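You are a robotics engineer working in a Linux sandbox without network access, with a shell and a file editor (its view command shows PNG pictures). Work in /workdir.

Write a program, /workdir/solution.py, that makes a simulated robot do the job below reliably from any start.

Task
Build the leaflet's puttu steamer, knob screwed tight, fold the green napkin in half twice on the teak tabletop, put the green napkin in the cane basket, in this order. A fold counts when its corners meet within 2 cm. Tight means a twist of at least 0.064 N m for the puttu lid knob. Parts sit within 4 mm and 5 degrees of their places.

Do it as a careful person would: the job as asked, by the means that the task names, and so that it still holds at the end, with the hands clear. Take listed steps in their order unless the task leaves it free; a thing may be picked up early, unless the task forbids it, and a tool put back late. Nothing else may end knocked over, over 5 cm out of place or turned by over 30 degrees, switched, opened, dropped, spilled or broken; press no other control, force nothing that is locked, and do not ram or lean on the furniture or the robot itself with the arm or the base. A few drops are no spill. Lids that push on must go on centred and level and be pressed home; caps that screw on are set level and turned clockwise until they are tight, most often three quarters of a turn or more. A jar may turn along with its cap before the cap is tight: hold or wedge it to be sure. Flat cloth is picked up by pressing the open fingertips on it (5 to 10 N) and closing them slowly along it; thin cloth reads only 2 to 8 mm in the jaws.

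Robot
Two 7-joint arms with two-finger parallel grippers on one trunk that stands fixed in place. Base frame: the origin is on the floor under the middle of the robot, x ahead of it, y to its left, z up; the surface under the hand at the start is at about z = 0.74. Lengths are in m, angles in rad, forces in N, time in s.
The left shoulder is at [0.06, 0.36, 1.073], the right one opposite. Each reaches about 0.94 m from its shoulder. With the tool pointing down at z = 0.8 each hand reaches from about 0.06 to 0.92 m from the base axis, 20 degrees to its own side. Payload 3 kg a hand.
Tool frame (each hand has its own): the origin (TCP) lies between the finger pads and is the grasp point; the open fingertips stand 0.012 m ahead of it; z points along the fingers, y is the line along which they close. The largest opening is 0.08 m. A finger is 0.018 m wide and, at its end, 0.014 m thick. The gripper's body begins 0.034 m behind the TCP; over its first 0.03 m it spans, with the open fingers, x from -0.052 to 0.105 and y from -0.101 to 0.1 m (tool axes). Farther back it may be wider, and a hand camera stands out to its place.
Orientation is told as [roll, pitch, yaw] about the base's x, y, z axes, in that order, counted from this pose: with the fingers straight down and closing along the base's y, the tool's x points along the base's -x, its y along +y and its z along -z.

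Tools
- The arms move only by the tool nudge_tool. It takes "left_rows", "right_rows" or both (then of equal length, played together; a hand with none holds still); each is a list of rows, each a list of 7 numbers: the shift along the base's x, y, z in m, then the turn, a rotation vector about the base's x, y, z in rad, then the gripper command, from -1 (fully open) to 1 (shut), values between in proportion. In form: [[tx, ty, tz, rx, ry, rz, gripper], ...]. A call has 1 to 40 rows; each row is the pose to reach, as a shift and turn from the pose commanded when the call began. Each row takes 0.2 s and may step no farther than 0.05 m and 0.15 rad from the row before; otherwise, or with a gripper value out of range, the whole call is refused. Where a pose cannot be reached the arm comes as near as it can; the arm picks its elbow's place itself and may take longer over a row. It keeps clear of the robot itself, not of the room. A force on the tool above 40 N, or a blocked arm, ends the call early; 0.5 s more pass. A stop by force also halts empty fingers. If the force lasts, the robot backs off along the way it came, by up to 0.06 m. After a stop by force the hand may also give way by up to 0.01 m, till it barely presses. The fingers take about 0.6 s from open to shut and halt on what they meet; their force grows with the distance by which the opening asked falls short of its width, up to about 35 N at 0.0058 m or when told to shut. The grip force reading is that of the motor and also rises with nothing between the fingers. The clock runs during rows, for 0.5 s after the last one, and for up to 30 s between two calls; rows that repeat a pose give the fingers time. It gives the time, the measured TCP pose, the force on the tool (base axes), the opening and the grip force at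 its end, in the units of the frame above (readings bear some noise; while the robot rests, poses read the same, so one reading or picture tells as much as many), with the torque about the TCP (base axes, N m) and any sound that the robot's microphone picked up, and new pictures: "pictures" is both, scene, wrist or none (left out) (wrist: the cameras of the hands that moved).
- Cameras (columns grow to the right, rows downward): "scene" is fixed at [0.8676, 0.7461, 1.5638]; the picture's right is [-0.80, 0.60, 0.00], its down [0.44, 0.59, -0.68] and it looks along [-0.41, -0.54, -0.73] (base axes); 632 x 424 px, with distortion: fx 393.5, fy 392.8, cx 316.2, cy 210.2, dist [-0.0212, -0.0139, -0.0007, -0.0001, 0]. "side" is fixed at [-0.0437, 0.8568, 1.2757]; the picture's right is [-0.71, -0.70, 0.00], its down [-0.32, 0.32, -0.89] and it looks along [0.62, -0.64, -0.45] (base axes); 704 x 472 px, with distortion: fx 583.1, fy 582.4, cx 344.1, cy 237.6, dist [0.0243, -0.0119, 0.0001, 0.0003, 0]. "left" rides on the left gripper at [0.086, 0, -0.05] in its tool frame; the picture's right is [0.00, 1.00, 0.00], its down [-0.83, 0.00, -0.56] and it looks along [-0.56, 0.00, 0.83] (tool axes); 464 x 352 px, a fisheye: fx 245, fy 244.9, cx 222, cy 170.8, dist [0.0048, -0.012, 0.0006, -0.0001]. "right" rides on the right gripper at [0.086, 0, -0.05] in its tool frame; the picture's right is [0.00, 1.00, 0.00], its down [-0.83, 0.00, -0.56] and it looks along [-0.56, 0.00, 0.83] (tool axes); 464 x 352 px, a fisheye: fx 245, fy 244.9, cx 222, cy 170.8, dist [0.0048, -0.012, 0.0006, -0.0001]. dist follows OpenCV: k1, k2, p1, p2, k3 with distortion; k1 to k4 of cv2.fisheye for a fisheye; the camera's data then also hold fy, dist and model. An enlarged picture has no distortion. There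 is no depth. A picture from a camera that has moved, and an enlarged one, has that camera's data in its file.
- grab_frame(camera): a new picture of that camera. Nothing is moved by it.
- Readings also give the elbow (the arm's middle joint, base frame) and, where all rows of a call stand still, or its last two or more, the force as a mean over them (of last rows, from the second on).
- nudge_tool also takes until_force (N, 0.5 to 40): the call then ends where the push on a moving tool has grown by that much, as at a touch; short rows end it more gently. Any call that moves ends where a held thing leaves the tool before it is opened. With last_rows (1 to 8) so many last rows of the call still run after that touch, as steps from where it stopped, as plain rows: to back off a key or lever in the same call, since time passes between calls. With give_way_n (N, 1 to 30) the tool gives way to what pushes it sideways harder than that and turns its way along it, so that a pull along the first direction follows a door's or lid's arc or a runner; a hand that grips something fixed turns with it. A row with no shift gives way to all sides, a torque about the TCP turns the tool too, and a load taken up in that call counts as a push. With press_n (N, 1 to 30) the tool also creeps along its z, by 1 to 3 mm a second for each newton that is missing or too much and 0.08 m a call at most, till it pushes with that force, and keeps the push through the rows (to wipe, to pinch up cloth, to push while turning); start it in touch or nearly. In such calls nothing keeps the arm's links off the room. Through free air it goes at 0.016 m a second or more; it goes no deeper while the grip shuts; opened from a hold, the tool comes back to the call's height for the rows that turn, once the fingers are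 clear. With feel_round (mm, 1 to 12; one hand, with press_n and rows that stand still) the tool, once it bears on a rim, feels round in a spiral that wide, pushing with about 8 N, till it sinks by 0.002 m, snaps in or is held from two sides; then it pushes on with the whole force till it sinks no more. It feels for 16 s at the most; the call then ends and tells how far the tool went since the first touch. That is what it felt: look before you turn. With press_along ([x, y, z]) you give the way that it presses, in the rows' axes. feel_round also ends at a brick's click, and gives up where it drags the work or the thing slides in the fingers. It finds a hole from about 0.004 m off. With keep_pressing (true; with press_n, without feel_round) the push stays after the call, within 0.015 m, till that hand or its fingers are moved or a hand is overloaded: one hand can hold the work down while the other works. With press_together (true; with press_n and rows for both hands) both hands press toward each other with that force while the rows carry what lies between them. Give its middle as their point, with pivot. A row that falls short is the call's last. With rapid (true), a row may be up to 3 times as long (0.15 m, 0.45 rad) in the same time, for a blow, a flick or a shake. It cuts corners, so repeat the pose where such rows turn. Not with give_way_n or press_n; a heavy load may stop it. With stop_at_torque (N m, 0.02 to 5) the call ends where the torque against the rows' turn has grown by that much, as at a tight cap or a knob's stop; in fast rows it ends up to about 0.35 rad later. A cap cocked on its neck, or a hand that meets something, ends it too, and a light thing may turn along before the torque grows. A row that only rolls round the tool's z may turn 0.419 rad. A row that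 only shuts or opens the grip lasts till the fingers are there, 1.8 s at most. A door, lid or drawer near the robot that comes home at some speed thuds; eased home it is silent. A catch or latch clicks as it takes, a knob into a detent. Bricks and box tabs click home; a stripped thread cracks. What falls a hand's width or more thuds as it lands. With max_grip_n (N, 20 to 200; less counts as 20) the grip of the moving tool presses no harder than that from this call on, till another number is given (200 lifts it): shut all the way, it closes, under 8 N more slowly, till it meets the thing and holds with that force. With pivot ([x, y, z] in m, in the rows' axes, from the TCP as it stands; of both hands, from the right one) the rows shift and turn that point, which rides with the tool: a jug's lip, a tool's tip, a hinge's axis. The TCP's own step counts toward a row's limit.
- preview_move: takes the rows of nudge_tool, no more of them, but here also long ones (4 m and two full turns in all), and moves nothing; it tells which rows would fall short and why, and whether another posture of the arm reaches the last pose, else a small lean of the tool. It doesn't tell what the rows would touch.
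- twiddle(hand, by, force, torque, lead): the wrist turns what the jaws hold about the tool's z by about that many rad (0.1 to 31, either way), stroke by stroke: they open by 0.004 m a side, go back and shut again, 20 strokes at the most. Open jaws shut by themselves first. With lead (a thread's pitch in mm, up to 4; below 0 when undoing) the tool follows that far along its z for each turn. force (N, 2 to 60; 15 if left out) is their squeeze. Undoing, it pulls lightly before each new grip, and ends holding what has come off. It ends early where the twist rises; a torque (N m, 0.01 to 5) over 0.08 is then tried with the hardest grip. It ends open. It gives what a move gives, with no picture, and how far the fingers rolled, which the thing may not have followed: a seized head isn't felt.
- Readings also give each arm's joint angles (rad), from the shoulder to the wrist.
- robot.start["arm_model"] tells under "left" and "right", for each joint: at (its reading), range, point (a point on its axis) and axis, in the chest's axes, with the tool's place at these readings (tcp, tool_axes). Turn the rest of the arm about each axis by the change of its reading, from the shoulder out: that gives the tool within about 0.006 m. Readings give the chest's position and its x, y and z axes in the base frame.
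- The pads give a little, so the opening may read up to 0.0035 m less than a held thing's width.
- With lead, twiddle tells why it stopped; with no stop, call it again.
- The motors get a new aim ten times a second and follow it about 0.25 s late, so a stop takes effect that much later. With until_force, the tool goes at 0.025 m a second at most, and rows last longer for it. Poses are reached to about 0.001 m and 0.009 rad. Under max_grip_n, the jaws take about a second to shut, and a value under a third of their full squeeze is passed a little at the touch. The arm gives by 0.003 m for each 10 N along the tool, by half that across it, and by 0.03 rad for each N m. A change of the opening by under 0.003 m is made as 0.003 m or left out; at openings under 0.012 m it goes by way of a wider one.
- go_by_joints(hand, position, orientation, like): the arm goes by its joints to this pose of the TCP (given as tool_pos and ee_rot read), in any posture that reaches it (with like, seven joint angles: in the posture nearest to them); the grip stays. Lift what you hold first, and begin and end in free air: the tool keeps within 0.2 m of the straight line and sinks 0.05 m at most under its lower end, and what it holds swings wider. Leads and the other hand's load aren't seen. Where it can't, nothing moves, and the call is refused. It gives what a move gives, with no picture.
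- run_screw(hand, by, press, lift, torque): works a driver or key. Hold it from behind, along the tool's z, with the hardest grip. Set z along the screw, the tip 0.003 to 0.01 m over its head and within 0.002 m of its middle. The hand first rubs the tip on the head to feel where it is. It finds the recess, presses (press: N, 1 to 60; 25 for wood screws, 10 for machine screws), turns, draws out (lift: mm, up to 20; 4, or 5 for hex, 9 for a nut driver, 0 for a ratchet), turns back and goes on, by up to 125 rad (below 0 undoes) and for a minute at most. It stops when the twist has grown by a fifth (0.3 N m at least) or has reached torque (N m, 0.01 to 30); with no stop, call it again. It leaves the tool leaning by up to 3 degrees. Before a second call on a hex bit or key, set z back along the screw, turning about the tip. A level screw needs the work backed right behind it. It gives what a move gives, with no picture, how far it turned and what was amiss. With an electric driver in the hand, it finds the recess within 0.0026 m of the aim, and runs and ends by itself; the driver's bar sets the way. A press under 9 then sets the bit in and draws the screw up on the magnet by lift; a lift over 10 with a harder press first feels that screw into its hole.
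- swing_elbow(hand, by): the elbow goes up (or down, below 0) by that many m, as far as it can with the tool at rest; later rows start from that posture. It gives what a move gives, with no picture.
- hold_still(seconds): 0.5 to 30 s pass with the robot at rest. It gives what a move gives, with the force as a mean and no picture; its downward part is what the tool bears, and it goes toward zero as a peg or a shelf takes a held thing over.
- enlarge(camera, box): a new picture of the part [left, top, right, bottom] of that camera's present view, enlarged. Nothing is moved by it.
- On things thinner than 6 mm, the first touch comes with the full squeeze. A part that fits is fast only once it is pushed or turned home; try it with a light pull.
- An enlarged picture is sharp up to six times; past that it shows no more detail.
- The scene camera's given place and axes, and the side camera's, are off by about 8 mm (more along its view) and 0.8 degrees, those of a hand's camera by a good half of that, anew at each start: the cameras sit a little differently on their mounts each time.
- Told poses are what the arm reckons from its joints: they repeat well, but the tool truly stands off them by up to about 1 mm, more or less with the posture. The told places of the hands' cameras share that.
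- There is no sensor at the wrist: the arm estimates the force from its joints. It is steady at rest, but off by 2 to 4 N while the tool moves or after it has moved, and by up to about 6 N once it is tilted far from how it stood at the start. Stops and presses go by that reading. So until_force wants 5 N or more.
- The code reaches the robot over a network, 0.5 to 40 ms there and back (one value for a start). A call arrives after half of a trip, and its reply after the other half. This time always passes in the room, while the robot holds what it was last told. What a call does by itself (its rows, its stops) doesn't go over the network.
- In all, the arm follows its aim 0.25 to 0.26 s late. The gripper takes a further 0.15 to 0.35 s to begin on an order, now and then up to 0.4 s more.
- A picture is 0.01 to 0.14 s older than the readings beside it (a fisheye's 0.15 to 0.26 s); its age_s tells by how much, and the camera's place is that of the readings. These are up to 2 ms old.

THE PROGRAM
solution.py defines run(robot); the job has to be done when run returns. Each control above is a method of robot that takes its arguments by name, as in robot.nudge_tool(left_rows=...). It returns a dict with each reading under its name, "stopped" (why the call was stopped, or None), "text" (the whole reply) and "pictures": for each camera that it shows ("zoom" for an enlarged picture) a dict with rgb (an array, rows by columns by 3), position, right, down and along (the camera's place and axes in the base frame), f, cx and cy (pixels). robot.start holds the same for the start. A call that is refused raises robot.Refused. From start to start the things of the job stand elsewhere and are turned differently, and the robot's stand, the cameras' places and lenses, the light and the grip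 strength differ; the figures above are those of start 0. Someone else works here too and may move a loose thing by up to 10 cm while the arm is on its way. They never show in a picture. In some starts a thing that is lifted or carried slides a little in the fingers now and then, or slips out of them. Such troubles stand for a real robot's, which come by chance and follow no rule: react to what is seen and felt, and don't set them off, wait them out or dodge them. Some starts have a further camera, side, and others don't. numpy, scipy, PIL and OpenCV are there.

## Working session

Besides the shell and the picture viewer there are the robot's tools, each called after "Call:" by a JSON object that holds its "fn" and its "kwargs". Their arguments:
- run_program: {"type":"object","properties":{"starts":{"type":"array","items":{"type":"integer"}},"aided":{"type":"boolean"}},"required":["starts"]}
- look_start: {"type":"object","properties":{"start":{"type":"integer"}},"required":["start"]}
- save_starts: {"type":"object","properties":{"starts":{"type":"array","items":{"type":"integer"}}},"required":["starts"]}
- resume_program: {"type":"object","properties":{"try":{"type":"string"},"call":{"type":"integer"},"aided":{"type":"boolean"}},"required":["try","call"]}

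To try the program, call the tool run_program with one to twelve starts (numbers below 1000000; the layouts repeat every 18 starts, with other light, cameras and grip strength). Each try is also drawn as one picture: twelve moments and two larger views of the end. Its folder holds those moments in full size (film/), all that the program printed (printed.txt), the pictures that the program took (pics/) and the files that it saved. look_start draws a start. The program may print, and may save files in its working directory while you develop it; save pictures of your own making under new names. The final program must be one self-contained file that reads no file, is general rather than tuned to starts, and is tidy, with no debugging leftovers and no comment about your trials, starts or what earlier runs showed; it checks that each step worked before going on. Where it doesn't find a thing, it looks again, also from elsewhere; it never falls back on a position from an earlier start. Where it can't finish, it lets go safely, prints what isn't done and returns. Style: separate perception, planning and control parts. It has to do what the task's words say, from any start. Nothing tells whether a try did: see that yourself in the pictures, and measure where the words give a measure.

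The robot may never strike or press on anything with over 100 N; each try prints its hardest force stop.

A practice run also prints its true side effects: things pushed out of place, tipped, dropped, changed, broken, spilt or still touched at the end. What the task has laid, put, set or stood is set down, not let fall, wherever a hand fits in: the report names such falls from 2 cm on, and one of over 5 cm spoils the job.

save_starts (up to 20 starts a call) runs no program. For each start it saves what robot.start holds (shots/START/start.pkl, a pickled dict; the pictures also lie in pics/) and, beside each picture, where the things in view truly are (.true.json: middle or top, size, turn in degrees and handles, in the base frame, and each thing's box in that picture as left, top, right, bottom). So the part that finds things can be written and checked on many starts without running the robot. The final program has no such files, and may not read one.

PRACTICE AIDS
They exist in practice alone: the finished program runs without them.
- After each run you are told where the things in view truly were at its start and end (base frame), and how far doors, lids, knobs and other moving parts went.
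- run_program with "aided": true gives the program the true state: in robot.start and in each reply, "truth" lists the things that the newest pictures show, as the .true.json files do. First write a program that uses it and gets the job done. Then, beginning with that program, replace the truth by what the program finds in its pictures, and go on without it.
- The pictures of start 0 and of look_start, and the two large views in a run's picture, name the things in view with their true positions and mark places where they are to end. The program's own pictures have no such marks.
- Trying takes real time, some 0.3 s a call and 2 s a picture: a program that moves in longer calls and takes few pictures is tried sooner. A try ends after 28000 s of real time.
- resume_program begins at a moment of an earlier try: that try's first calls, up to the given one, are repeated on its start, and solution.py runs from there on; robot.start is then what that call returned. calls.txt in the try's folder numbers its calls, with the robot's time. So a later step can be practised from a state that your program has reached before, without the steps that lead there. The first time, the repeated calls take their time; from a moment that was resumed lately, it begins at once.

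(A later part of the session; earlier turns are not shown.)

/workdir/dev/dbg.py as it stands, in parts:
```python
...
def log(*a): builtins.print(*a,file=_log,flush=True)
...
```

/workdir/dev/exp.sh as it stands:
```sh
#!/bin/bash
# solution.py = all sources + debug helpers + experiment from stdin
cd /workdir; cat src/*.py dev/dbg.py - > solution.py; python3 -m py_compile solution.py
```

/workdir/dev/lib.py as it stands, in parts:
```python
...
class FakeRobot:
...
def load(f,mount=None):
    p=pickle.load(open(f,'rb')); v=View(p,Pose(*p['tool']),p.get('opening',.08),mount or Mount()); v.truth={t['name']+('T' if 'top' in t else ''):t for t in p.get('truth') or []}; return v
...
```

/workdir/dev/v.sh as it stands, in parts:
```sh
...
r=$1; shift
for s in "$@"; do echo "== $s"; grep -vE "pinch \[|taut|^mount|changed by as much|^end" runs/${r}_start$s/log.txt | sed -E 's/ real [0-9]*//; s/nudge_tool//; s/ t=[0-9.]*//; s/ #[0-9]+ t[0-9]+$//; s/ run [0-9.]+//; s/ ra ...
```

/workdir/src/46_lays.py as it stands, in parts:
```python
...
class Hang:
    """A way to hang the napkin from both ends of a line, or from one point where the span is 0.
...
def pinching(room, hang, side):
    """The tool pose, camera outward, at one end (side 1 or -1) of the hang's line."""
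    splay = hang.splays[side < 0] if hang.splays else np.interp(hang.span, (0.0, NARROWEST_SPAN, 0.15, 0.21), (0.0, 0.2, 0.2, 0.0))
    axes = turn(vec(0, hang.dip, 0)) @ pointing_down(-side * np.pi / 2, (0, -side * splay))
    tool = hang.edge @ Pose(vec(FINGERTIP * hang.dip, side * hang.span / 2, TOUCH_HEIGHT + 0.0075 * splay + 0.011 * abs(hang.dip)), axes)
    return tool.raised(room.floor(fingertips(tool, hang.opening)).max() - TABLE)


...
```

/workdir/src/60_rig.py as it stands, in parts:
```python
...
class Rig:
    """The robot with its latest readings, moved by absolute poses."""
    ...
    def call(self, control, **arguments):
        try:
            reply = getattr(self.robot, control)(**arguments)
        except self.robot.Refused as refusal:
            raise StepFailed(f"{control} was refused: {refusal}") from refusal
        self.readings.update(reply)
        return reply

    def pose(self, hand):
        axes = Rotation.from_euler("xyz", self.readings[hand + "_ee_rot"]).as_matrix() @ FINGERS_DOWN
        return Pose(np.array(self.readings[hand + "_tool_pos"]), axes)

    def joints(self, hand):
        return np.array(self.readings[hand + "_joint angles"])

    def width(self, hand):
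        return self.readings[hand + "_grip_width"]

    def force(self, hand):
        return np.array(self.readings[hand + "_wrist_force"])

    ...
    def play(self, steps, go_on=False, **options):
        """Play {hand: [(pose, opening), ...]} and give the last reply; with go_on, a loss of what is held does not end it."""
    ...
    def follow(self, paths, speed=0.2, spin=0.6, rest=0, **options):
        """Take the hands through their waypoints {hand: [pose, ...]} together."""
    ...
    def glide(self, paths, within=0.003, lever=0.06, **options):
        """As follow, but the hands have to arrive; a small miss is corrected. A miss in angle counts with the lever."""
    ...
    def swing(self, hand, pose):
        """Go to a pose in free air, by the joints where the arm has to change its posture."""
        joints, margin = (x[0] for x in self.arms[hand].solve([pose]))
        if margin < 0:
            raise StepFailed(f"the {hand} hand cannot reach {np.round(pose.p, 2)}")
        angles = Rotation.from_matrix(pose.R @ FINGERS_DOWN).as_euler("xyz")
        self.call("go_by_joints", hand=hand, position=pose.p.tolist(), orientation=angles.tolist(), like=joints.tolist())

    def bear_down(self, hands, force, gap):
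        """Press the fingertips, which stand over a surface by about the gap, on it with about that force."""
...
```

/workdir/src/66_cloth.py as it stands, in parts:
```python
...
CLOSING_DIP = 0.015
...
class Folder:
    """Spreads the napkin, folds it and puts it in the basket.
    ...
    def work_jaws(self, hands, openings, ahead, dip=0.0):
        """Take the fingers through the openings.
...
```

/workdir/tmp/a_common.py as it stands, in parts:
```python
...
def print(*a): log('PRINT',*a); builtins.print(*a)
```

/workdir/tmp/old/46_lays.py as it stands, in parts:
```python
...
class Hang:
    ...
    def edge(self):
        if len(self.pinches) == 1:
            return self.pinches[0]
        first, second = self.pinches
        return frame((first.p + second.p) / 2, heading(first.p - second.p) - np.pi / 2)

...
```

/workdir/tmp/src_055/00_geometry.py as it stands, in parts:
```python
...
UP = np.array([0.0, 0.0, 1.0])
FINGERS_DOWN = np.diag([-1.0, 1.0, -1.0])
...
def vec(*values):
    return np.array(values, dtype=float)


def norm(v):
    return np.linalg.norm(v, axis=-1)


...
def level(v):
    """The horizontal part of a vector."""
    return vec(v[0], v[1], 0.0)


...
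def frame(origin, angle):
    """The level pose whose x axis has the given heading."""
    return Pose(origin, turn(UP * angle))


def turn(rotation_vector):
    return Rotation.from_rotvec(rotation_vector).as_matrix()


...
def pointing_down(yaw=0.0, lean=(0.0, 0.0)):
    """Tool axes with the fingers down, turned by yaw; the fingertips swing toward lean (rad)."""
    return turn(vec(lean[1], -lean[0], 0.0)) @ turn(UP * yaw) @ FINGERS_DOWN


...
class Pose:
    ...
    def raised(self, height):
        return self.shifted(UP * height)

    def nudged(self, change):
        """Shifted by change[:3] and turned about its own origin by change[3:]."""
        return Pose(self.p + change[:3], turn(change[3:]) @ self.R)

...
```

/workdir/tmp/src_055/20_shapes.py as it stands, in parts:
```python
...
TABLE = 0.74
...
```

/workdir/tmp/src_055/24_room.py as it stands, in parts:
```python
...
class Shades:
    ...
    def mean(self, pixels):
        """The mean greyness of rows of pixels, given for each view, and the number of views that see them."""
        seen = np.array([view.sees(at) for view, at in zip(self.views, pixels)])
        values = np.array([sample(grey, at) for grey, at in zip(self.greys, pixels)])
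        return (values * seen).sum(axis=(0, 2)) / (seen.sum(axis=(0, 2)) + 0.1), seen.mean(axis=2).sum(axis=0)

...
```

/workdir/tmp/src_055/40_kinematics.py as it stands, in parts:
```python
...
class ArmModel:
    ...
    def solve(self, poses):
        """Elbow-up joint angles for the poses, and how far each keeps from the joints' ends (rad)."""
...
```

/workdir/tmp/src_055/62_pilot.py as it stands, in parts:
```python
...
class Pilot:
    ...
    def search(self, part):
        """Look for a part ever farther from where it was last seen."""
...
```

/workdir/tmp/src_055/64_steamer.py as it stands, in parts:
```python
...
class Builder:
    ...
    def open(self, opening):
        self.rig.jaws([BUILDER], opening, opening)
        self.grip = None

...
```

View /workdir/tmp/a.png

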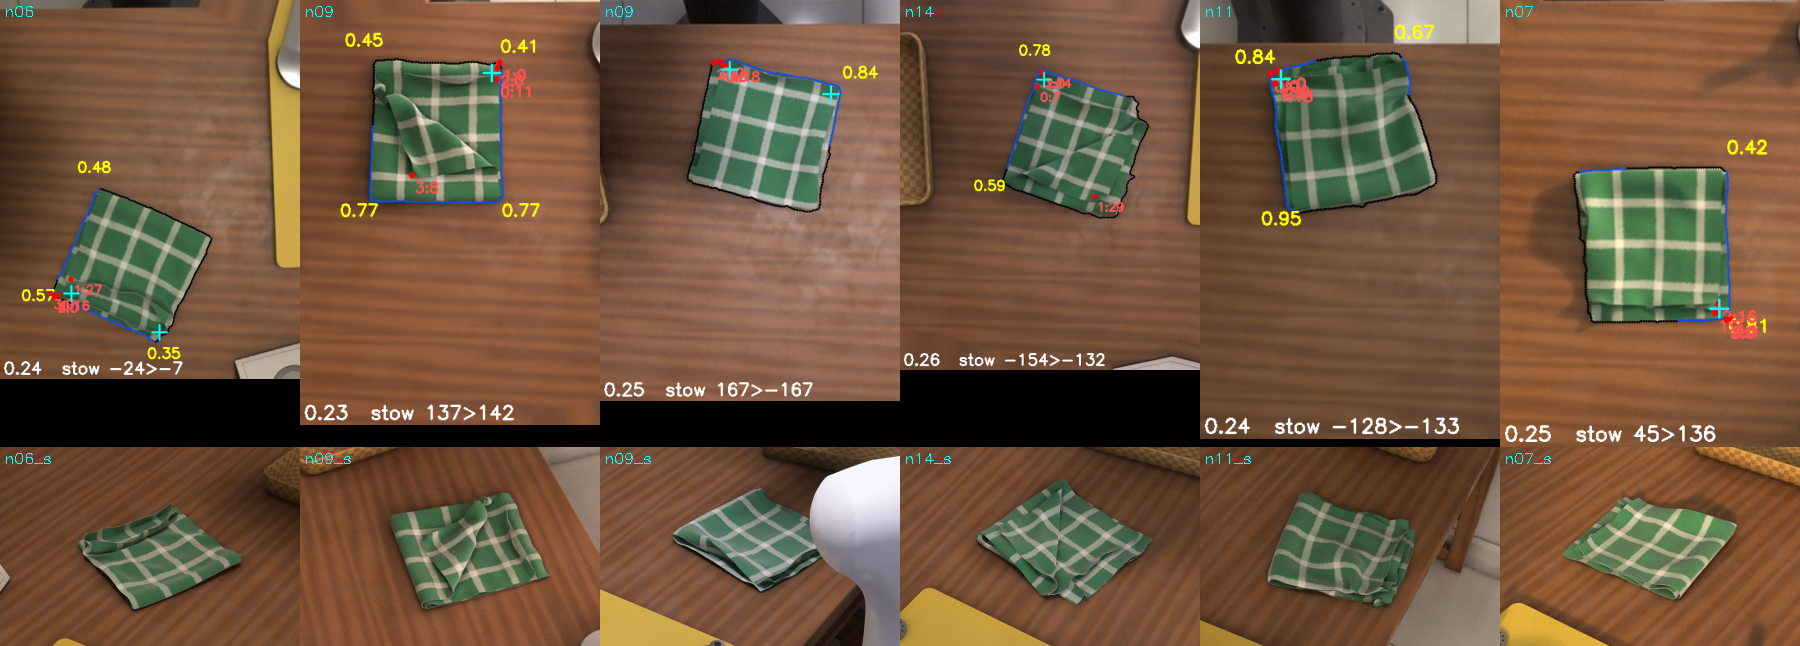

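```bash
cd /workdir; f(){ grep -E "^#($2) " runs/056_start$1/trace.txt | sed -E 's/nudge_tool //; s/<[a-z_<]*//; s/\{[^}]*\}//; s/gf [0-9.]+ //g; s/stopped in row ([0-9]+).*/STOP\1/' | cut -c1-290; }; f 180 '13[6-9]|14[01]'; echo; f 184 '18[0-5]'; echo; f 184 '15[4-9]|16[01]'; grep -E "^ *#?(140|184|157) " runs/056_start18[04]/calls.txt | cut -c1-400
```

```text
#136 t=272.0 play follow  l p [0.4187, 0.1702, 0.8132] r [0.038, 0.002, -1.824] w 0.045 F [0.5, 1.6, 0.8] T [-0.21, 0.23, 0.2] r p [0.3848, 0.0317, 0.8149] r [-0.041, -0.147, 1.328] w 0.045 F [0.8, 0.7, 0.0] T [-0.09, -0.27, -0.13] 
#137 t=273.2 play follow  l p [0.4207, 0.1708, 0.757] r [0.038, 0.0, -1.825] w 0.045 F [0.2, 0.4, -0.3] T [-0.15, 0.15, 0.13] r p [0.3834, 0.0315, 0.7585] r [-0.041, -0.148, 1.328] w 0.045 F [-0.6, 0.5, 0.2] T [-0.19, -0.14, -0.11] 
#138 t=273.9 play bear_down  l p [0.4206, 0.1706, 0.7535] r [0.037, 0.0, -1.825] w 0.0451 F [-0.1, -0.8, 2.0] T [0.0, 0.21, 0.25] r p [0.3833, 0.0317, 0.7546] r [-0.037, -0.147, 1.328] w 0.045 F [-0.2, -0.2, 3.0] T [0.02, 0.01, -0.28] 
#139 t=274.6 play bear_down  l p [0.4207, 0.1706, 0.7534] r [0.035, 0.0, -1.826] w 0.0451 F [-0.7, 0.3, 5.7] T [0.05, 0.35, 0.2] r p [0.3833, 0.0317, 0.7545] r [-0.037, -0.147, 1.328] w 0.0449 F [-0.3, -1.1, 5.6] T [0.01, 0.1, -0.25] 
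#140 t=275.6 play work_jaws  l p [0.4242, 0.1694, 0.7536] r [0.033, 0.002, -1.826] w 0.0315 F [0.7, 0.8, 0.0] T [-0.17, 0.17, 0.12] r p [0.3862, 0.0312, 0.7548] r [-0.031, -0.148, 1.326] w 0.0314 F [0.7, -0.1, 0.7] T [-0.03, -0.34, -0.08] STOP3
#141 t=281.4 play jaws  l p [0.4246, 0.1693, 0.754] r [0.037, 0.0, -1.828] w 0.0029 F [2.1, 0.3, 4.5] T [-0.18, 0.28, 0.01] r p [0.386, 0.0314, 0.7551] r [-0.033, -0.148, 1.328] w 0.0029 F [-0.5, 1.2, 3.2] T [-0.05, -0.32, -0.18] 

#180 t=346.3 play follow  l p [0.3472, 0.1742, 0.7568] r [0.037, 0.002, -1.792] w 0.045 F [-0.6, -0.1, 0.6] T [-0.04, -0.05, 0.07] r p [0.317, 0.0353, 0.7581] r [-0.045, -0.147, 1.36] w 0.045 F [-0.8, -0.5, -0.2] T [0.06, 0.19, -0.01] 
#181 t=347.1 play follow  l p [0.349, 0.1759, 0.7568] r [0.043, -0.003, -1.793] w 0.045 F [-1.0, -1.5, -0.6] T [-0.06, -0.13, 0.03] r p [0.3167, 0.0338, 0.7581] r [-0.04, -0.152, 1.351] w 0.045 F [-0.9, 0.5, 0.0] T [0.01, 0.14, 0.02] 
#182 t=347.8 play bear_down  l p [0.3496, 0.1755, 0.754] r [0.04, -0.003, -1.792] w 0.045 F [-1.2, 0.1, 5.6] T [0.14, 0.0, 0.09] r p [0.317, 0.0344, 0.7548] r [-0.037, -0.152, 1.351] w 0.045 F [0.4, -0.2, 3.4] T [0.02, 0.37, 0.07] 
#183 t=348.4 play bear_down  l p [0.3497, 0.1755, 0.7539] r [0.039, -0.002, -1.792] w 0.045 F [-1.4, 0.3, 6.4] T [0.15, 0.04, 0.1] r p [0.3171, 0.0344, 0.7547] r [-0.033, -0.152, 1.351] w 0.045 F [-0.8, -1.7, 7.2] T [-0.01, 0.49, 0.08] 
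#184 t=349.6 play work_jaws  l p [0.3525, 0.1747, 0.7539] r [0.04, 0.0, -1.791] w 0.0321 F [-1.1, -0.6, -1.7] T [-0.1, -0.17, 0.02] r p [0.3187, 0.034, 0.7547] r [-0.039, -0.152, 1.355] w 0.0318 F [0.0, 0.6, 1.0] T [0.0, 0.14, 0.18] STOP3
#185 t=351.9 play jaws  l p [0.3528, 0.1736, 0.7541] r [0.045, -0.005, -1.793] w 0.0093 F [0.3, -2.3, 4.7] T [0.04, 0.15, 0.04] r p [0.3188, 0.0358, 0.7569] r [-0.042, -0.157, 1.356] w 0.0018 F [1.2, 2.1, 3.3] T [0.09, -0.01, 0.15] 

#154 t=298.1 go_by_joints swing travel  r p [0.7038, -0.0477, 0.8996] r [0.004, -0.001, 2.904] w 0.0798 F [0.0, -1.0, -1.0] T [0.28, 0.04, 0.0] 
#155 t=299.1 play follow  l p [0.3416, 0.101, 0.8134] r [0.002, 0.004, -0.25] w 0.0651 F [-1.8, 0.1, 1.7] T [-0.09, -0.04, 0.06] r p [0.6538, 0.0236, 0.8141] r [-0.002, 0.002, 2.892] w 0.0648 F [-0.1, -0.9, 0.3] T [0.08, 0.07, 0.11] 
#156 t=300.4 play follow  l p [0.3434, 0.101, 0.7564] r [-0.005, -0.005, -0.241] w 0.0651 F [-1.4, -0.5, 0.3] T [0.06, -0.09, 0.01] r p [0.6552, 0.0236, 0.7562] r [-0.002, -0.002, 2.903] w 0.0648 F [0.7, -0.5, -0.4] T [-0.01, 0.13, 0.04] 
#157 t=301.5 play bear_down  l p [0.3439, 0.1016, 0.7539] r [0.0, -0.005, -0.237] w 0.0651 F [-2.2, 0.4, 0.7] T [-0.24, -0.24, -0.09] r p [0.6552, 0.024, 0.7539] r [-0.002, -0.002, 2.903] w 0.0648 F [0.7, -0.4, 0.6] T [0.11, 0.11, -0.06] STOP1
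#158 t=302.2 play bear_down  l p [0.3439, 0.1014, 0.7537] r [0.0, -0.007, -0.237] w 0.0651 F [-1.5, 1.2, 3.9] T [-0.28, -0.06, 0.06] r p [0.6552, 0.024, 0.7538] r [0.0, 0.0, 2.903] w 0.0648 F [-0.2, -0.9, 2.4] T [0.12, 0.07, -0.07] 
#159 t=303.5 play bear_down  l p [0.3441, 0.1011, 0.7539] r [0.0, -0.005, -0.237] w 0.0651 F [0.1, -1.5, 1.9] T [0.08, -0.03, 0.07] r p [0.6554, 0.024, 0.7541] r [-0.002, -0.002, 2.903] w 0.0648 F [0.9, -0.2, 0.7] T [0.19, 0.08, -0.09] STOP1
#160 t=304.2 play bear_down  l p [0.344, 0.101, 0.7542] r [0.0, -0.007, -0.237] w 0.0651 F [0.8, -2.1, 3.8] T [0.05, 0.12, 0.05] r p [0.6555, 0.0242, 0.7538] r [0.0, 0.0, 2.903] w 0.0648 F [-0.2, -1.0, 3.9] T [0.19, 0.05, -0.08] 
#161 t=312.1 play work_jaws  l p [0.344, 0.1007, 0.7544] r [0.0, -0.005, -0.237] w 0.0228 F [0.8, -2.3, -0.4] T [0.13, 0.02, -0.06] r p [0.6557, 0.0247, 0.7538] r [-0.002, 0.0, 2.903] w 0.0228 F [0.0, -0.4, 1.3] T [0.06, 0.01, 0.06] STOP5
runs/056_start180/calls.txt:140 275.6 s nudge_tool
runs/056_start180/calls.txt:157 303.5 s hold_still
runs/056_start180/calls.txt:184 338.6 s go_by_joints
runs/056_start184/calls.txt:140 272.6 s nudge_tool
runs/056_start184/calls.txt:157 301.5 s nudge_tool
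runs/056_start184/calls.txt:184 349.6 s nudge_tool
```

```bash
cd /workdir; cat src/40_kinematics.py; grep -h "force on the tool passed" runs/056_start180/log.txt | cut -c1-420 | head -3; ls runs/056_start180 | head -40
```

```text
# ---------------------------------------------------------------------------
# Planning: reach
# ---------------------------------------------------------------------------

class ArmModel:
    """Forward and inverse kinematics of one arm, for many poses at once."""

    def __init__(self, model, chest):
        self.reference = np.array(model["at"])
        self.low, self.high = np.array(model["range"]).T
        self.points = chest @ np.array(model["point"])
        self.axes = unit(np.array(model["axis"]) @ chest.R.T)
        self.tool = chest @ Pose(np.array(model["tcp"]), Rotation.from_matrix(np.array(model["tool_axes"]).T).as_matrix())
        self.shoulder = self.points[0]
        self.handed = np.sign(self.axes[0, 2])

    def azimuth(self, point):
        return heading(point - self.shoulder)

    def forward(self, joints):
        """Tool places, tool axes, and the joints' points and axes for rows of joint angles."""
        count = len(joints)
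        R, p = np.tile(np.eye(3), (count, 1, 1)), np.zeros((count, 3))
        points, axes = np.empty((count, 7, 3)), np.empty((count, 7, 3))
        for j in range(7):
            points[:, j], axes[:, j] = R @ self.points[j] + p, R @ self.axes[j]
            R = R @ turn(np.outer(joints[:, j] - self.reference[j], self.axes[j]))
            p = points[:, j] - R @ self.points[j]
        return R @ self.tool.p + p, R @ self.tool.R, points, axes

    def solve(self, poses):
        """Elbow-up joint angles for the poses, and how far each keeps from the joints' ends (rad)."""
        goal_p, goal_R = np.array([q.p for q in poses]), np.array([q.R for q in poses])
        wrist = goal_p - 0.2 * goal_R[:, :, 2] - self.shoulder
        azimuth = np.arctan2(wrist[:, 1], wrist[:, 0])
        yaw = np.arctan2(-goal_R[:, 1, 0] - goal_R[:, 0, 1], goal_R[:, 1, 1] - goal_R[:, 0, 0])
        middle = (self.low + self.high) / 2
        joints = np.tile(vec(0, 0.4, 0, 2.0, 0, 0.75, 0), (len(poses), 1))
        joints[:, 0] = self.handed * azimuth
        joints[:, 6] = middle[6] + wrap(self.handed * (azimuth - yaw) - middle[6])
        for step in range(30):
            p, R, points, axes = self.forward(joints)
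            error = np.c_[goal_p - p, 0.3 * turn_vector(goal_R @ R.transpose(0, 2, 1))]
            J = np.concatenate([np.cross(axes, p[:, None] - points), 0.3 * axes], axis=2)
            J[:, 2] *= 0.0 if step < 22 else 0.5
            change = (J @ np.linalg.solve(J.transpose(0, 2, 1) @ J + 3e-4 * np.eye(6), error[..., None]))[..., 0]
            change *= np.minimum(1.0, 0.4 / np.maximum(np.abs(change).max(axis=1), 1e-9))[:, None]
            joints = np.clip(joints + change, self.low, self.high)
        room = np.minimum(joints - self.low, self.high - joints)
        room[:, 3] = np.minimum(self.high[3] - joints[:, 3], (joints[:, 3] - 0.55) / 2)
        return joints, np.where(norm(error) < 0.002, room.min(axis=1), -norm(error))

    def yaw(self, joints):
        """About how far the tool is turned round the vertical, counting whole turns."""
        return self.handed * (joints[..., 0] - joints[..., 6])


  #140 t=275.6 nudge_tool stopped in row 3 (left hand): the force on the tool passed its limit at 40 N (the readings are from after the stop); the commanded pose is now the measured one
calls.txt
film
film.png
log.txt
n01.png
n01.vw
n02.png
n02.vw
n03.png
n03.vw
n04.png
n04.vw
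n05.png
n05.vw
n05_s.png
n06.png
n06.vw
n06_s.png
n07.png
n07.vw
n07_s.png
n08.png
n08.vw
n08_s.png
n09.png
n09.vw
n09_s.png
n10.png
n10.vw
n10_s.png
pics
printed.txt
solution.py
trace.txt
```

```bash
cd /workdir; cat > tmp/q2.py <<'E'
exec(open('/workdir/dev/lib.py').read())
import re
rows=[]
for d in sorted(glob.glob('/workdir/runs/05[356]_start*')):
    s=int(d.split('start')[-1])
    try: rig=Rig(FakeRobot(s%18))
    except Exception as e: rig=Rig(FakeRobot(0))
    L=open(d+'/trace.txt').read().split('\n'); tprev=0
    for l in L:
        m=re.match(r'#(\d+) t=(\S+)',l)
        if not m: continue
        t=float(m[2]); dt=t-tprev; tprev=t
        if 'work_jaws' not in l or 'pinch' not in l: continue
        n=int(re.search(r"_rows': (\d+)",l)[1])
        for h,p,r in re.findall(r' ([lr]) p (\[[^]]*\]) r (\[[^]]*\])',l):
            hand={'l':'left','r':'right'}[h]; pose=Pose(np.array(eval(p)),Rotation.from_euler('xyz',eval(r)).as_matrix()@FINGERS_DOWN)
            q,mg=rig.arms[hand].solve([pose]); stop='passed its limit' in l and f'({hand} hand)' in l
            rows.append((q[0][1],norm(level(pose.p-rig.arms[hand].shoulder)),q[0][3],q[0][4],q[0][5],stop,dt-.2*n,h,d[-12:],m[1]))
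rows.sort()
for lo in np.arange(-.4,1.4,.1):
    R=[r for r in rows if lo<=r[0]<lo+.1]
    if R: print('q2 %.1f n %d stops %d  dist %.2f slow %d'%(lo,len(R),sum(r[5] for r in R),np.mean([r[1] for r in R]),sum(r[6]>2.5 for r in R)))
for r in rows:
    if r[5]: print(np.round(r[:5],2),'%.1f'%r[6],r[7:])
E
python3 tmp/q2.py; ls shots | tr '\n' ' '
```

```text
q2 0.3 n 40 stops 21  dist 0.37 slow 16
q2 0.4 n 52 stops 2  dist 0.46 slow 34
q2 0.5 n 66 stops 0  dist 0.52 slow 44
q2 0.6 n 37 stops 0  dist 0.58 slow 30
q2 0.7 n 53 stops 0  dist 0.63 slow 38
q2 0.8 n 45 stops 0  dist 0.68 slow 30
q2 0.9 n 27 stops 0  dist 0.71 slow 23
q2 1.0 n 23 stops 0  dist 0.74 slow 17
q2 1.1 n 16 stops 0  dist 0.76 slow 11
q2 1.2 n 10 stops 0  dist 0.79 slow 9
q2 1.3 n 2 stops 0  dist 0.79 slow 2
[ 0.33  0.33  2.88  0.15 -0.11] -0.8 ('l', '056_start184', '272')
[ 0.33  0.33  2.88  0.12 -0.1 ] -0.8 ('l', '056_start184', '295')
[ 0.33  0.33  2.88  0.07 -0.11] -0.6 ('l', '056_start184', '318')
[ 0.33  0.34  2.86  0.16 -0.1 ] -0.4 ('l', '056_start184', '342')
[0.34 0.34 2.68 1.67 0.15] 0.1 ('l', '056_start184', '248')
[ 0.34  0.35  2.84  0.22 -0.07] -0.6 ('l', '056_start184', '184')
[0.35 0.37 2.77 0.12 0.01] -0.2 ('l', '053_start179', '124')
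[0.36 0.41 2.67 0.09 0.09] 3.9 ('l', '053_start173', '208')
[ 0.36  0.37  2.78  0.   -0.03] -0.7 ('l', '056_start181', '214')
[ 0.36  0.37  2.74 -0.43  0.03] 0.2 ('r', '056_start184', '110')
[ 0.36  0.37  2.76  0.1  -0.02] -0.8 ('l', '056_start181', '235')
[0.36 0.38 2.75 0.09 0.01] 5.5 ('l', '053_start176', '261')
[ 0.36  0.38  2.72 -0.04  0.06] 6.3 ('l', '056_start184', '161')
[ 0.37  0.38  2.74 -0.01 -0.01] -0.7 ('l', '056_start181', '259')
[0.37 0.41 2.65 0.03 0.09] 2.3 ('l', '053_start173', '275')
[ 0.37  0.38  2.71 -0.54  0.02] -0.7 ('l', '056_start189', '211')
[ 0.38  0.39  2.71 -0.47  0.02] -0.6 ('l', '056_start193', '302')
[ 0.38  0.39  2.7  -0.16  0.03] -0.8 ('l', '056_start194', '166')
[0.38 0.39 2.6  1.3  0.17] -0.6 ('l', '053_start163', '186')
[ 0.4   0.41  2.65 -0.13  0.06] -0.8 ('l', '056_start180', '140')
[ 0.4   0.41  2.66 -0.31  0.03] 0.6 ('l', '056_start194', '144')
[ 0.41  0.42  2.61 -0.04  0.09] 0.9 ('l', '053_start175', '238')
[ 0.42  0.43  2.59 -0.09  0.1 ] -0.5 ('l', '053_start162', '188')
0 1 10 11 12 13 14 15 16 17 2 3 4 5 6 7 8 9 
```

```bash
cd /workdir; cat >> tmp/q2.py <<'E'
print()
for lo in np.arange(0,.5,.03):
    R=[r for r in rows if lo<=abs(r[4])<lo+.03]
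    if R: print('q6 %.2f n %d stops %d  dist %.2f extra %.1f'%(lo,len(R),sum(r[5] for r in R),np.mean([r[1] for r in R]),np.mean([r[6] for r in R])))
print(rig.arms['left'].low,rig.arms['left'].high)
A=rig.arms['left']
for dist in (.3,.35,.4,.45,.5):
    out=[]
    for lean in (-.3,-.15,0,.15,.3):
        q,m=A.solve([Pose(vec(.06+dist*.8,.36-dist*.6,.754),turn(lean*vec(.6,.8,0))@pointing_down(-1.6))]); out.append('%.2f(%.2f)'%(q[0][5],m[0]))
    print(dist,out)
E
python3 tmp/q2.py | tail -26; grep -h "OOR\|out of reach" runs/056_start*/log.txt | cut -c1-330 | sed 's/nudge_tool//' | head -30
```

```text
[ 0.41  0.42  2.61 -0.04  0.09] 0.9 ('l', '053_start175', '238')
[ 0.42  0.43  2.59 -0.09  0.1 ] -0.5 ('l', '053_start162', '188')

q6 0.00 n 16 stops 8  dist 0.40 extra 1.2
q6 0.03 n 13 stops 3  dist 0.42 extra 4.3
q6 0.06 n 10 stops 2  dist 0.41 extra 3.3
q6 0.09 n 13 stops 8  dist 0.41 extra 2.6
q6 0.12 n 12 stops 1  dist 0.44 extra 4.3
q6 0.15 n 11 stops 1  dist 0.43 extra 4.2
q6 0.18 n 9 stops 0  dist 0.47 extra 6.6
q6 0.21 n 20 stops 0  dist 0.50 extra 3.9
q6 0.24 n 23 stops 0  dist 0.51 extra 4.7
q6 0.27 n 13 stops 0  dist 0.54 extra 5.1
q6 0.30 n 17 stops 0  dist 0.54 extra 3.2
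q6 0.33 n 13 stops 0  dist 0.58 extra 5.6
q6 0.36 n 8 stops 0  dist 0.55 extra 5.8
q6 0.39 n 14 stops 0  dist 0.59 extra 5.2
q6 0.42 n 9 stops 0  dist 0.63 extra 5.7
q6 0.45 n 11 stops 0  dist 0.60 extra 6.1
q6 0.48 n 7 stops 0  dist 0.62 extra 4.2
[-2.8623 -1.7279 -2.8623  0.1047 -2.8623 -0.576  -3.6477] [2.8623 1.7279 2.8623 3.0369 2.8623 3.1241 2.0769]
0.3 ['-0.58(-0.04)', '-0.38(0.03)', '-0.11(0.08)', '0.15(0.16)', '0.38(0.25)']
0.35 ['-0.54(0.04)', '-0.26(0.16)', '-0.00(0.22)', '0.24(0.30)', '0.46(0.40)']
0.4 ['-0.42(0.16)', '-0.16(0.30)', '0.09(0.37)', '0.33(0.46)', '0.55(0.56)']
0.45 ['-0.31(0.27)', '-0.06(0.45)', '0.19(0.52)', '0.42(0.62)', '0.64(0.73)']
0.5 ['-0.20(0.37)', '0.04(0.60)', '0.28(0.69)', '0.51(0.79)', '0.73(0.79)']
  #124 t=250.3  right hand out of reach, approached as far as the arm can: row 4 (row 4: the arm is stretched; short by 0.006 m and 0.0 rad)
  #126 t=252.8  right hand out of reach, approached as far as the arm can: row 2 (row 2: the arm is stretched; short by 0.021 m and 0.0 rad)
  #247 t=428.9  left hand out of reach, approached as far as the arm can: row 3 (row 3: the arm is stretched; short by 0.004 m and 0.0 rad)
  #46 t=101.3  right hand out of reach, approached as far as the arm can: row 2 (row 2: the arm is stretched; short by 0.006 m and 0.0 rad)
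  #67 t=151.2  right hand out of reach, approached as far as the arm can: row 2 (row 2: the arm is stretched; short by 0.005 m and 0.0 rad)
  #90 t=202.6  right hand out of reach, approached as far as the arm can: row 2 (row 2: the arm is stretched; short by 0.006 m and 0.0 rad)
  #112 t=258.2  right hand out of reach, approached as far as the arm can: row 2 (row 2: the arm is stretched; short by 0.005 m and 0.0 rad)
  #133 t=308.9  right hand out of reach, approached as far as the arm can: row 2 (row 2: the arm is stretched; short by 0.005 m and 0.0 rad)
  #170 t=407.1  right hand out of reach, approached as far as the arm can: row 3 (row 3: the arm is stretched; short by 0.006 m and 0.0 rad)
  #192 t=457.1  right hand out of reach, approached as far as the arm can: row 2 (row 2: the arm is stretched; short by 0.005 m and 0.0 rad)
  #216 t=514.9  right hand out of reach, approached as far as the arm can: row 2 (row 2: the arm is stretched; short by 0.006 m and 0.0 rad)
  #251 t=599.8  right hand out of reach, approached as far as the arm can: row 2 (row 2: the arm is stretched; short by 0.006 m and 0.0 rad)
  #272 t=658.0  right hand out of reach, approached as far as the arm can: row 2 (row 2: the arm is stretched; short by 0.005 m and 0.0 rad)
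  #229 t=413.6  left hand out of reach, approached as far as the arm can: row 1 (row 1: the arm would meet the other arm; short by 0.011 m and 0.0 rad)
PRINT a hand did not get to its place (out of reach)
  #351 t=590.1  right hand out of reach, approached as far as the arm can: row 2 (row 2: the arm would meet the robot's body; short by 0.016 m and 0.0 rad)
  #352 t=591.2  right hand out of reach, approached as far as the arm can: row 3 (row 3: the arm would meet the other arm; short by 0.016 m and 0.0 rad)
  #349 t=701.0  right hand out of reach, approached as far as the arm can: row 2 (row 2: the arm is stretched; short by 0.028 m and 0.0 rad)
  #65 t=151.1  left hand out of reach, approached as far as the arm can: row 3 (row 3: the arm is stretched; short by 0.004 m and 0.0 rad)
  #288 t=599.0  right hand out of reach, approached as far as the arm can: row 7 (row 7: the arm would meet the other arm; short by 0.016 m and 0.0 rad)
  #289 t=600.0  left hand out of reach, approached as far as the arm can: row 2 (row 2: the arm would meet the other arm; short by 0.008 m and 0.035 rad) | right hand out of reach, approached as far as the arm can: row 2 (row 2: the arm would meet the other arm; short by 0.013 m and 0.035 rad) | stopped in row 3 (left 
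  #44 t=106.6  left hand out of reach, approached as far as the arm can: row 5 (row 5: the arm is stretched; short by 0.006 m and 0.0 rad)
  #83 t=202.5  left hand out of reach, approached as far as the arm can: row 5 (row 5: the arm is stretched; short by 0.007 m and 0.0 rad)
  #116 t=281.6  left hand out of reach, approached as far as the arm can: row 4 (row 4: the arm is stretched; short by 0.004 m and 0.0 rad)
  #136 t=329.6  left hand out of reach, approached as far as the arm can: row 5 (row 5: the arm is stretched; short by 0.007 m and 0.0 rad)
  #176 t=414.6  left hand out of reach, approached as far as the arm can: row 4 (row 4: the arm is stretched; short by 0.004 m and 0.0 rad)
  #44 t=99.1  left hand out of reach, approached as far as the arm can: row 4 (row 4: the arm is stretched; short by 0.006 m and 0.0 rad)
  #63 t=145.9  left hand out of reach, approached as far as the arm can: row 4 (row 4: the arm is stretched; short by 0.006 m and 0.0 rad)
  #112 t=255.1  left hand out of reach, approached as far as the arm can: row 4 (row 4: the arm is stretched; short by 0.006 m and 0.0 rad)
  #128 t=295.5  left hand out of reach, approached as far as the arm can: row 4 (row 4: the arm is stretched; short by 0.006 m and 0.0 rad)
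```

```bash
cd /workdir; grep -hi "hardest" runs/05[356]_start*/printed.txt | head -5; python3 - <<'E'
import json,glob
for s in range(18):
    T={}
    for f in glob.glob(f'/workdir/shots/{s}/pics/*.true.json'):
        d=json.load(open(f)); d=d if isinstance(d,list) else d.get('things',d)
        for t in d: T[t['name']+('T' if 'top' in t else '')]=t
    print(s,'X0 %.3f'%(T['teak tabletopT']['top'][0]-.39),'nap',T['green napkin']['centre'][:2],'board',T['yellow prep board']['centre'][:2],T['yellow prep board']['yaw'],'basket',T['cane basket']['centre'][:2],T['cane basket']['yaw'])
E
```

```text
0 X0 0.295 nap [0.493, -0.021] board [0.497, 0.361] -88.0 basket [0.485, -0.307] -97.0
1 X0 0.345 nap [0.589, 0.264] board [0.544, 0.537] -91.0 basket [0.511, -0.165] -77.0
2 X0 0.345 nap [0.605, 0.083] board [0.544, 0.392] -93.0 basket [0.551, -0.253] -101.0
3 X0 0.295 nap [0.569, 0.015] board [0.481, 0.402] -89.0 basket [0.53, -0.283] -83.0Traceback (most recent call last):
  File "<stdin>", line 7, in <module>
KeyError: 'cane basket'
```

```bash
cd /workdir; cat > tmp/e_w.py <<'E'
@guarded
def run(P):
    g=P.rig; R=P.room; R.front=.345; L='left'; F=Folder(P)
    def q(t): log(t,'q',np.round(g.joints(L),2),'el',np.round(g.readings['left_elbow'],3),'p',g.pose(L).p,'F',g.force(L),'t',g.readings['time'])
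    for y,splay,by in ((.18,0,0),(.18,0,-.02),(.18,0,-.05),(.18,.3,0),(.18,-.15,0),(.1,0,0),(.1,0,-.03),(.18,0,.03)):
        log('---',y,splay,by)
        hang=Hang(frame(vec(.39,y-.07,TABLE),np.pi),.14,.1,.1,opening=.05,dip=.04,splays=(splay,splay),pinned=True)
        pick=pinching(R,hang,-1)
        try:
            g.swing(L,pick.raised(.15)); g.opening[L]=.05; g.glide({L:[pick.raised(.06)]}); q('over')
            g.glide({L:[pick.raised(.003)]},within=.0014,lever=.16,speed=.12); q('near')
            if by: g.call('swing_elbow',hand=L,by=by); q('swung')
            g.bear_down([L],8,.003); q('pressed')
            F.work_jaws([L],[*np.linspace(.05,.014,8)[1:],0,0],hang.edge.R[:,0],CLOSING_DIP); q('closed')
            g.follow({L:[g.pose(L).raised(.05)]}); q('up')
        except StepFailed as e: log(e)
E
cat tmp/e_w.py | dev/exp.sh
```

```text
(no output)
```

Call:
{"fn": "run_program", "kwargs": {"starts": [1]}}

```text
start 1: the program ran to its end; ended at 80 s after 58 calls; force stops 9, the hardest at 47 N; side effects: none; picture: runs/057_start1/film.png
truly, at the start (base frame, m): puttu pot middle [0.554, 0.429, 0.799], turned -33.0 degrees; steam nozzle middle [0.418, 0.459, 0.772], turned 89.0 degrees; sieve disc middle [0.722, 0.517, 0.761], turned 92.0 degrees; puttu cup lid middle [0.609, 0.65, 0.77], turned -153.0 degrees; puttu cup middle [0.465, 0.613, 0.781], turned 179.0 degrees; puttu lid knob middle [0.409, 0.549, 0.759], turned 89.0 degrees; green napkin middle [0.589, 0.264, 0.764], its own corners [[0.602, 0.25, 0.742], [0.609, 0.36, 0.741], [0.546, 0.336, 0.743], [0.598, 0.119, 0.747]], 18% lying open; teak tabletop top [0.735, 0.203, 0.74], turned -90.0 degrees; cane basket top [0.511, -0.165, 0.745], turned -77.0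 degrees; yellow prep board middle [0.544, 0.537, 0.745], turned -91.0 degrees; cane basket middle [0.511, -0.165, 0.757], turned -77.0 degrees
truly, at the end (base frame, m): puttu pot middle [0.554, 0.429, 0.799], turned -33.0 degrees; steam nozzle middle [0.418, 0.459, 0.772], turned 89.0 degrees; sieve disc middle [0.722, 0.517, 0.761], turned 92.0 degrees; puttu cup lid middle [0.609, 0.65, 0.77], turned -153.0 degrees; puttu cup middle [0.465, 0.613, 0.781], turned 179.0 degrees; puttu lid knob middle [0.409, 0.549, 0.759], turned 89.0 degrees; green napkin middle [0.589, 0.264, 0.764], its own corners [[0.602, 0.25, 0.742], [0.609, 0.36, 0.741], [0.546, 0.336, 0.743], [0.598, 0.119, 0.747]], 18% lying open; teak tabletop top [0.735, 0.203, 0.74], turned -90.0 degrees; cane basket top [0.511, -0.165, 0.745], turned -77.0 degrees; cane basket middle [0.511, -0.165, 0.757], turned -77.0 degrees; yellow prep board middle [0.544, 0.537, 0.745], turned -91.0 degrees; olive ring middle [0.625, 0.063, 0.435], turned 90.0 degrees
```

```bash
cd /workdir; cut -c1-200 runs/057_start1/log.txt
```

```text
--- 0.18 0 0
over q [ 0.48  0.12  0.01  2.81 -0.09  0.18 -0.99] el [0.167 0.304 1.376] p [0.3892 0.1806 0.8137] F [0.1 2.4 0.8] t 3.1
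near q [ 0.55  0.35 -0.06  2.76 -0.14 -0.01 -0.95] el [0.221 0.268 1.342] p [0.3895 0.1794 0.7572] F [0.3 1.4 0.8] t 4.2
pressed q [ 0.54  0.36 -0.06  2.75 -0.14 -0.01 -0.95] el [0.225 0.268 1.339] p [0.3897 0.1801 0.7538] F [0.2 2.1 6.4] t 5.7
  #6 t=7.9 nudge_tool stopped in row 9 (left hand): the force on the tool passed its limit at 40 N (the readings are from after the stop); the commanded pose is now the measured one
closed q [ 0.51  0.38 -0.06  2.7  -0.15  0.02 -0.96] el [0.232 0.269 1.335] p [0.4113 0.18   0.7531] F [-1.2  4.2  8.1] t 7.9
up q [ 0.47  0.2  -0.01  2.75 -0.14  0.15 -0.98] el [0.188 0.296 1.367] p [0.411  0.1797 0.8027] F [-0.1  1.9  1.2] t 8.8
--- 0.18 0 -0.02
over q [ 0.46  0.12  0.02  2.81 -0.12  0.17 -0.97] el [0.168 0.305 1.376] p [0.3895 0.18   0.8137] F [-2.3  1.8  1.7] t 11.8
near q [ 0.52  0.35 -0.05  2.75 -0.19  0.01 -0.91] el [0.224 0.272 1.342] p [0.3898 0.1798 0.7568] F [0.  2.3 0.5] t 12.9
swung q [-0.27  0.45  0.53  2.63 -1.25  0.25 -0.12] el [0.265 0.374 1.327] p [0.39   0.1802 0.7572] F [-1.5  1.9  0.2] t 15.0
pressed q [-0.26  0.46  0.52  2.62 -1.26  0.24 -0.12] el [0.269 0.374 1.324] p [0.3904 0.1803 0.7535] F [-0.9  2.6  8.2] t 15.7
  #13 t=17.9 nudge_tool stopped in row 9 (left hand): the force on the tool passed its limit at 40 N (the readings are from after the stop); the commanded pose is now the measured one
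closed q [-0.28  0.48  0.52  2.58 -1.22  0.26 -0.17] el [0.274 0.378 1.319] p [0.409  0.1807 0.753 ] F [-0.9  1.9  2.4] t 17.9
up q [-0.47  0.31  0.77  2.69 -0.89  0.29 -0.44] el [0.223 0.378 1.355] p [0.4081 0.1809 0.8024] F [-2.   1.6  1.5] t 18.8
--- 0.18 0 -0.05
over q [ 0.47  0.13  0.01  2.81 -0.12  0.17 -0.97] el [0.168 0.304 1.376] p [0.3896 0.1804 0.8134] F [-0.2  0.1  0. ] t 22.6
near q [ 0.52  0.35 -0.05  2.76 -0.18 -0.   -0.92] el [0.223 0.271 1.342] p [0.3888 0.18   0.7569] F [0.2 0.9 2.3] t 23.8
swung q [-0.68  0.65  0.9   2.61 -1.48  0.5  -0.01] el [0.28  0.456 1.294] p [0.3893 0.1801 0.7574] F [-1.3  1.3  1.8] t 26.3
  #19 t=27.2 nudge_tool stopped in row 1 (left hand): the force on the tool passed its limit at 40 N (the readings are from after the stop); the commanded pose is now the measured one
pressed q [-0.68  0.66  0.89  2.6  -1.48  0.5  -0.02] el [0.283 0.457 1.291] p [0.3892 0.1803 0.7536] F [-0.7  1.7 10.6] t 28.6
  #22 t=30.8 nudge_tool stopped in row 9 (left hand): the force on the tool passed its limit at 40 N (the readings are from after the stop); the commanded pose is now the measured one
closed q [-0.66  0.67  0.88  2.56 -1.46  0.51 -0.05] el [0.287 0.457 1.287] p [0.4082 0.1803 0.7532] F [-1.1  2.3  5.8] t 30.8
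up q [-0.82  0.52  1.07  2.65 -1.22  0.49 -0.22] el [0.243 0.45  1.328] p [0.4072 0.1802 0.8021] F [-0.6  2.4  0.7] t 31.7
--- 0.18 0.3 0
over q [ 0.59  0.13  0.01  2.74  1.3   0.23 -2.25] el [0.162 0.291 1.375] p [0.3889 0.1796 0.816 ] F [-1.4  3.4  1.2] t 36.6
near q [ 0.55  0.36  0.05  2.6   1.67  0.21 -2.64] el [0.217 0.259 1.341] p [0.3898 0.1807 0.7593] F [-0.4  1.6  2. ] t 37.7
pressed q [ 0.55  0.37  0.05  2.6   1.67  0.22 -2.64] el [0.221 0.257 1.338] p [0.39   0.1804 0.7555] F [-0.2  1.8  9.3] t 39.1
  #29 t=40.2 nudge_tool stopped in row 3 (left hand): the force on the tool passed its limit at 40 N (the readings are from after the stop); the commanded pose is now the measured one
closed q [ 0.55  0.37  0.04  2.6   1.64  0.22 -2.61] el [0.222 0.257 1.338] p [0.3924 0.1815 0.7553] F [-1.8  0.7  2. ] t 40.2
up q [ 0.56  0.18  0.02  2.71  1.33  0.24 -2.29] el [0.175 0.285 1.369] p [0.3921 0.1813 0.8047] F [-0.2  1.6  1.5] t 41.6
--- 0.18 -0.15 0
over q [ 0.48  0.13  0.    2.74 -0.48  0.33 -0.62] el [0.17  0.302 1.375] p [0.3896 0.1792 0.8129] F [-0.3  0.   1.8] t 45.6
near q [ 0.55  0.35 -0.11  2.68 -0.67  0.19 -0.45] el [0.222 0.271 1.342] p [0.3899 0.1806 0.7558] F [-2.2 -0.7  1.3] t 46.7
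pressed q [ 0.53  0.35 -0.09  2.67 -0.66  0.19 -0.47] el [0.224 0.272 1.341] p [0.3902 0.1806 0.7546] F [ 0.3  0.5 10.8] t 48.1
  #36 t=50.4 nudge_tool stopped in row 9 (left hand): the force on the tool passed its limit at 47 N (the readings are from after the stop); the commanded pose is now the measured one
closed q [ 0.5   0.38 -0.08  2.63 -0.64  0.2  -0.51] el [0.232 0.273 1.337] p [0.4108 0.1803 0.7541] F [0.7 1.  1.7] t 50.4
up q [ 0.42  0.2   0.03  2.69 -0.51  0.32 -0.63] el [0.19  0.299 1.366] p [0.4097 0.1804 0.8026] F [0.  0.5 0.7] t 51.3
--- 0.1 0 0
over q [ 0.66  0.2   0.    2.67 -0.11  0.24 -0.81] el [0.173 0.272 1.366] p [0.3888 0.1004 0.8137] F [0.5 2.4 1.9] t 54.4
near q [ 0.68  0.4  -0.03  2.62 -0.15  0.09 -0.77] el [0.215 0.237 1.333] p [0.3901 0.0998 0.7575] F [1.  0.9 1.7] t 55.5
pressed q [ 0.67  0.41 -0.02  2.62 -0.15  0.09 -0.78] el [0.219 0.236 1.33 ] p [0.3906 0.0997 0.7538] F [0.5 2.8 7.3] t 56.9
  #43 t=59.2 nudge_tool stopped in row 9 (left hand): the force on the tool passed its limit at 40 N (the readings are from after the stop); the commanded pose is now the measured one
closed q [ 0.64  0.43 -0.02  2.58 -0.15  0.1  -0.79] el [0.227 0.238 1.326] p [0.4103 0.1005 0.7529] F [-1.4  0.4  1. ] t 59.2
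up q [ 0.61  0.26  0.02  2.62 -0.13  0.21 -0.81] el [0.192 0.267 1.357] p [0.4089 0.1001 0.8027] F [-1.1  1.4  0.4] t 60.1
--- 0.1 0 -0.03
over q [ 0.66  0.2   0.    2.67 -0.11  0.25 -0.81] el [0.173 0.272 1.367] p [0.3887 0.1    0.8146] F [-1.   2.4 -1.4] t 63.0
near q [ 0.68  0.4  -0.03  2.62 -0.14  0.1  -0.78] el [0.216 0.237 1.332] p [0.3904 0.0996 0.757 ] F [-0.7  0.9  0.2] t 64.1
swung q [-0.24  0.58  0.7   2.5  -1.24  0.4   0.  ] el [0.291 0.362 1.304] p [0.3899 0.0998 0.7568] F [-0.1  2.4  0.4] t 66.1
pressed q [-0.24  0.59  0.7   2.5  -1.24  0.4  -0.  ] el [0.294 0.362 1.301] p [0.3902 0.0997 0.7537] F [-0.8  3.2  6.9] t 66.8
  #50 t=69.1 nudge_tool stopped in row 9 (left hand): the force on the tool passed its limit at 40 N (the readings are from after the stop); the commanded pose is now the measured one
closed q [-0.24  0.61  0.69  2.45 -1.22  0.41 -0.04] el [0.298 0.364 1.296] p [0.4116 0.1001 0.7529] F [0.2 2.7 1.5] t 69.1
up q [-0.38  0.46  0.86  2.53 -1.    0.44 -0.21] el [0.259 0.371 1.332] p [0.411  0.1003 0.8024] F [1.  1.1 0.7] t 70.0
--- 0.18 0 0.03
over q [ 0.47  0.12  0.01  2.8  -0.14  0.18 -0.96] el [0.167 0.304 1.376] p [0.3898 0.1794 0.8141] F [ 0.1  1.8 -0.4] t 73.8
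near q [ 0.51  0.35 -0.04  2.76 -0.19 -0.   -0.91] el [0.224 0.273 1.341] p [0.3898 0.1804 0.7565] F [-0.8  1.1  1.4] t 74.9
  #55 t=75.7 swing_elbow left hand out of reach, approached as far as the arm can: row 1
swung q [ 0.51  0.35 -0.04  2.76 -0.19 -0.   -0.91] el [0.224 0.273 1.342] p [0.3897 0.1805 0.7568] F [-0.7  1.2  1.3] t 75.7
pressed q [ 0.5   0.36 -0.04  2.75 -0.19 -0.   -0.91] el [0.227 0.272 1.339] p [0.3901 0.1804 0.7536] F [-1.2  1.6  7.8] t 76.4
  #57 t=78.7 nudge_tool stopped in row 9 (left hand): the force on the tool passed its limit at 40 N (the readings are from after the stop); the commanded pose is now the measured one
closed q [ 0.46  0.38 -0.03  2.7  -0.2   0.01 -0.93] el [0.235 0.275 1.335] p [0.411  0.1809 0.7531] F [-0.2  2.7  0.8] t 78.7
up q [ 0.39  0.2   0.05  2.75 -0.16  0.15 -0.96] el [0.191 0.302 1.367] p [0.4104 0.1811 0.8021] F [-0.4  1.6  0.2] t 79.6
end t 79.6 real 92
```

```bash
cd /workdir; cat > tmp/e_w.py <<'E'
@guarded
def run(P):
    g=P.rig; R=P.room; R.front=.345; L='left'; F=Folder(P); first=True
    for name,ang,force,rep,last,lift,pin in (('far dir',0,8,1,1,0,1),('4N',np.pi,4,1,1,0,1),('slow2',np.pi,8,2,1,0,1),('slow3',np.pi,8,3,1,0,1),('nolast',np.pi,8,1,0,0,1),('lift1',np.pi,8,1,1,.001,1),('lift2',np.pi,8,1,1,.002,1),('unpinned',np.pi,8,1,1,0,0),('slow2 nolast',np.pi,6,2,0,0.001,1)):
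      for splay in (0,.3):
        hang=Hang(frame(vec(.39+.02*(ang==0),.11,TABLE),ang),.14,.1,.1,opening=.05,dip=.04,splays=(splay,splay),pinned=True)
        pick=pinching(R,hang,-1 if ang else 1); ahead=hang.edge.R[:,0]
        try:
            if first: g.swing(L,pick.raised(.15)); first=False
            g.opening[L]=.05; g.glide({L:[pick.raised(.03)]})
            g.glide({L:[pick.raised(.003)]},within=.0014,lever=.16,speed=.12)
            g.bear_down([L],force,.003); f0=g.force(L)[2]; p=g.pose(L); z0=p.p[2]
            O=[*np.linspace(.05,.014,8)[1:],0,0]; rows=[]
            for o in O:
                s=(.05-max(o,.014*(1-last)))/.05
                rows+=[(p.nudged(np.r_[-ahead*.025*s*pin+UP*lift*s,s*CLOSING_DIP*np.cross(UP,ahead)]),o)]*rep
            r=g.play({L:rows}); log(name,splay,'F0',f0,'F',g.force(L),'w',g.width(L),'dz %.1f'%(1000*(g.pose(L).p[2]-z0)),(r['stopped'] or '')[:18])
            g.follow({L:[g.pose(L).raised(.03)]})
        except StepFailed as e: log(e)
E
cat tmp/e_w.py | dev/exp.sh
```

```text
(no output)
```

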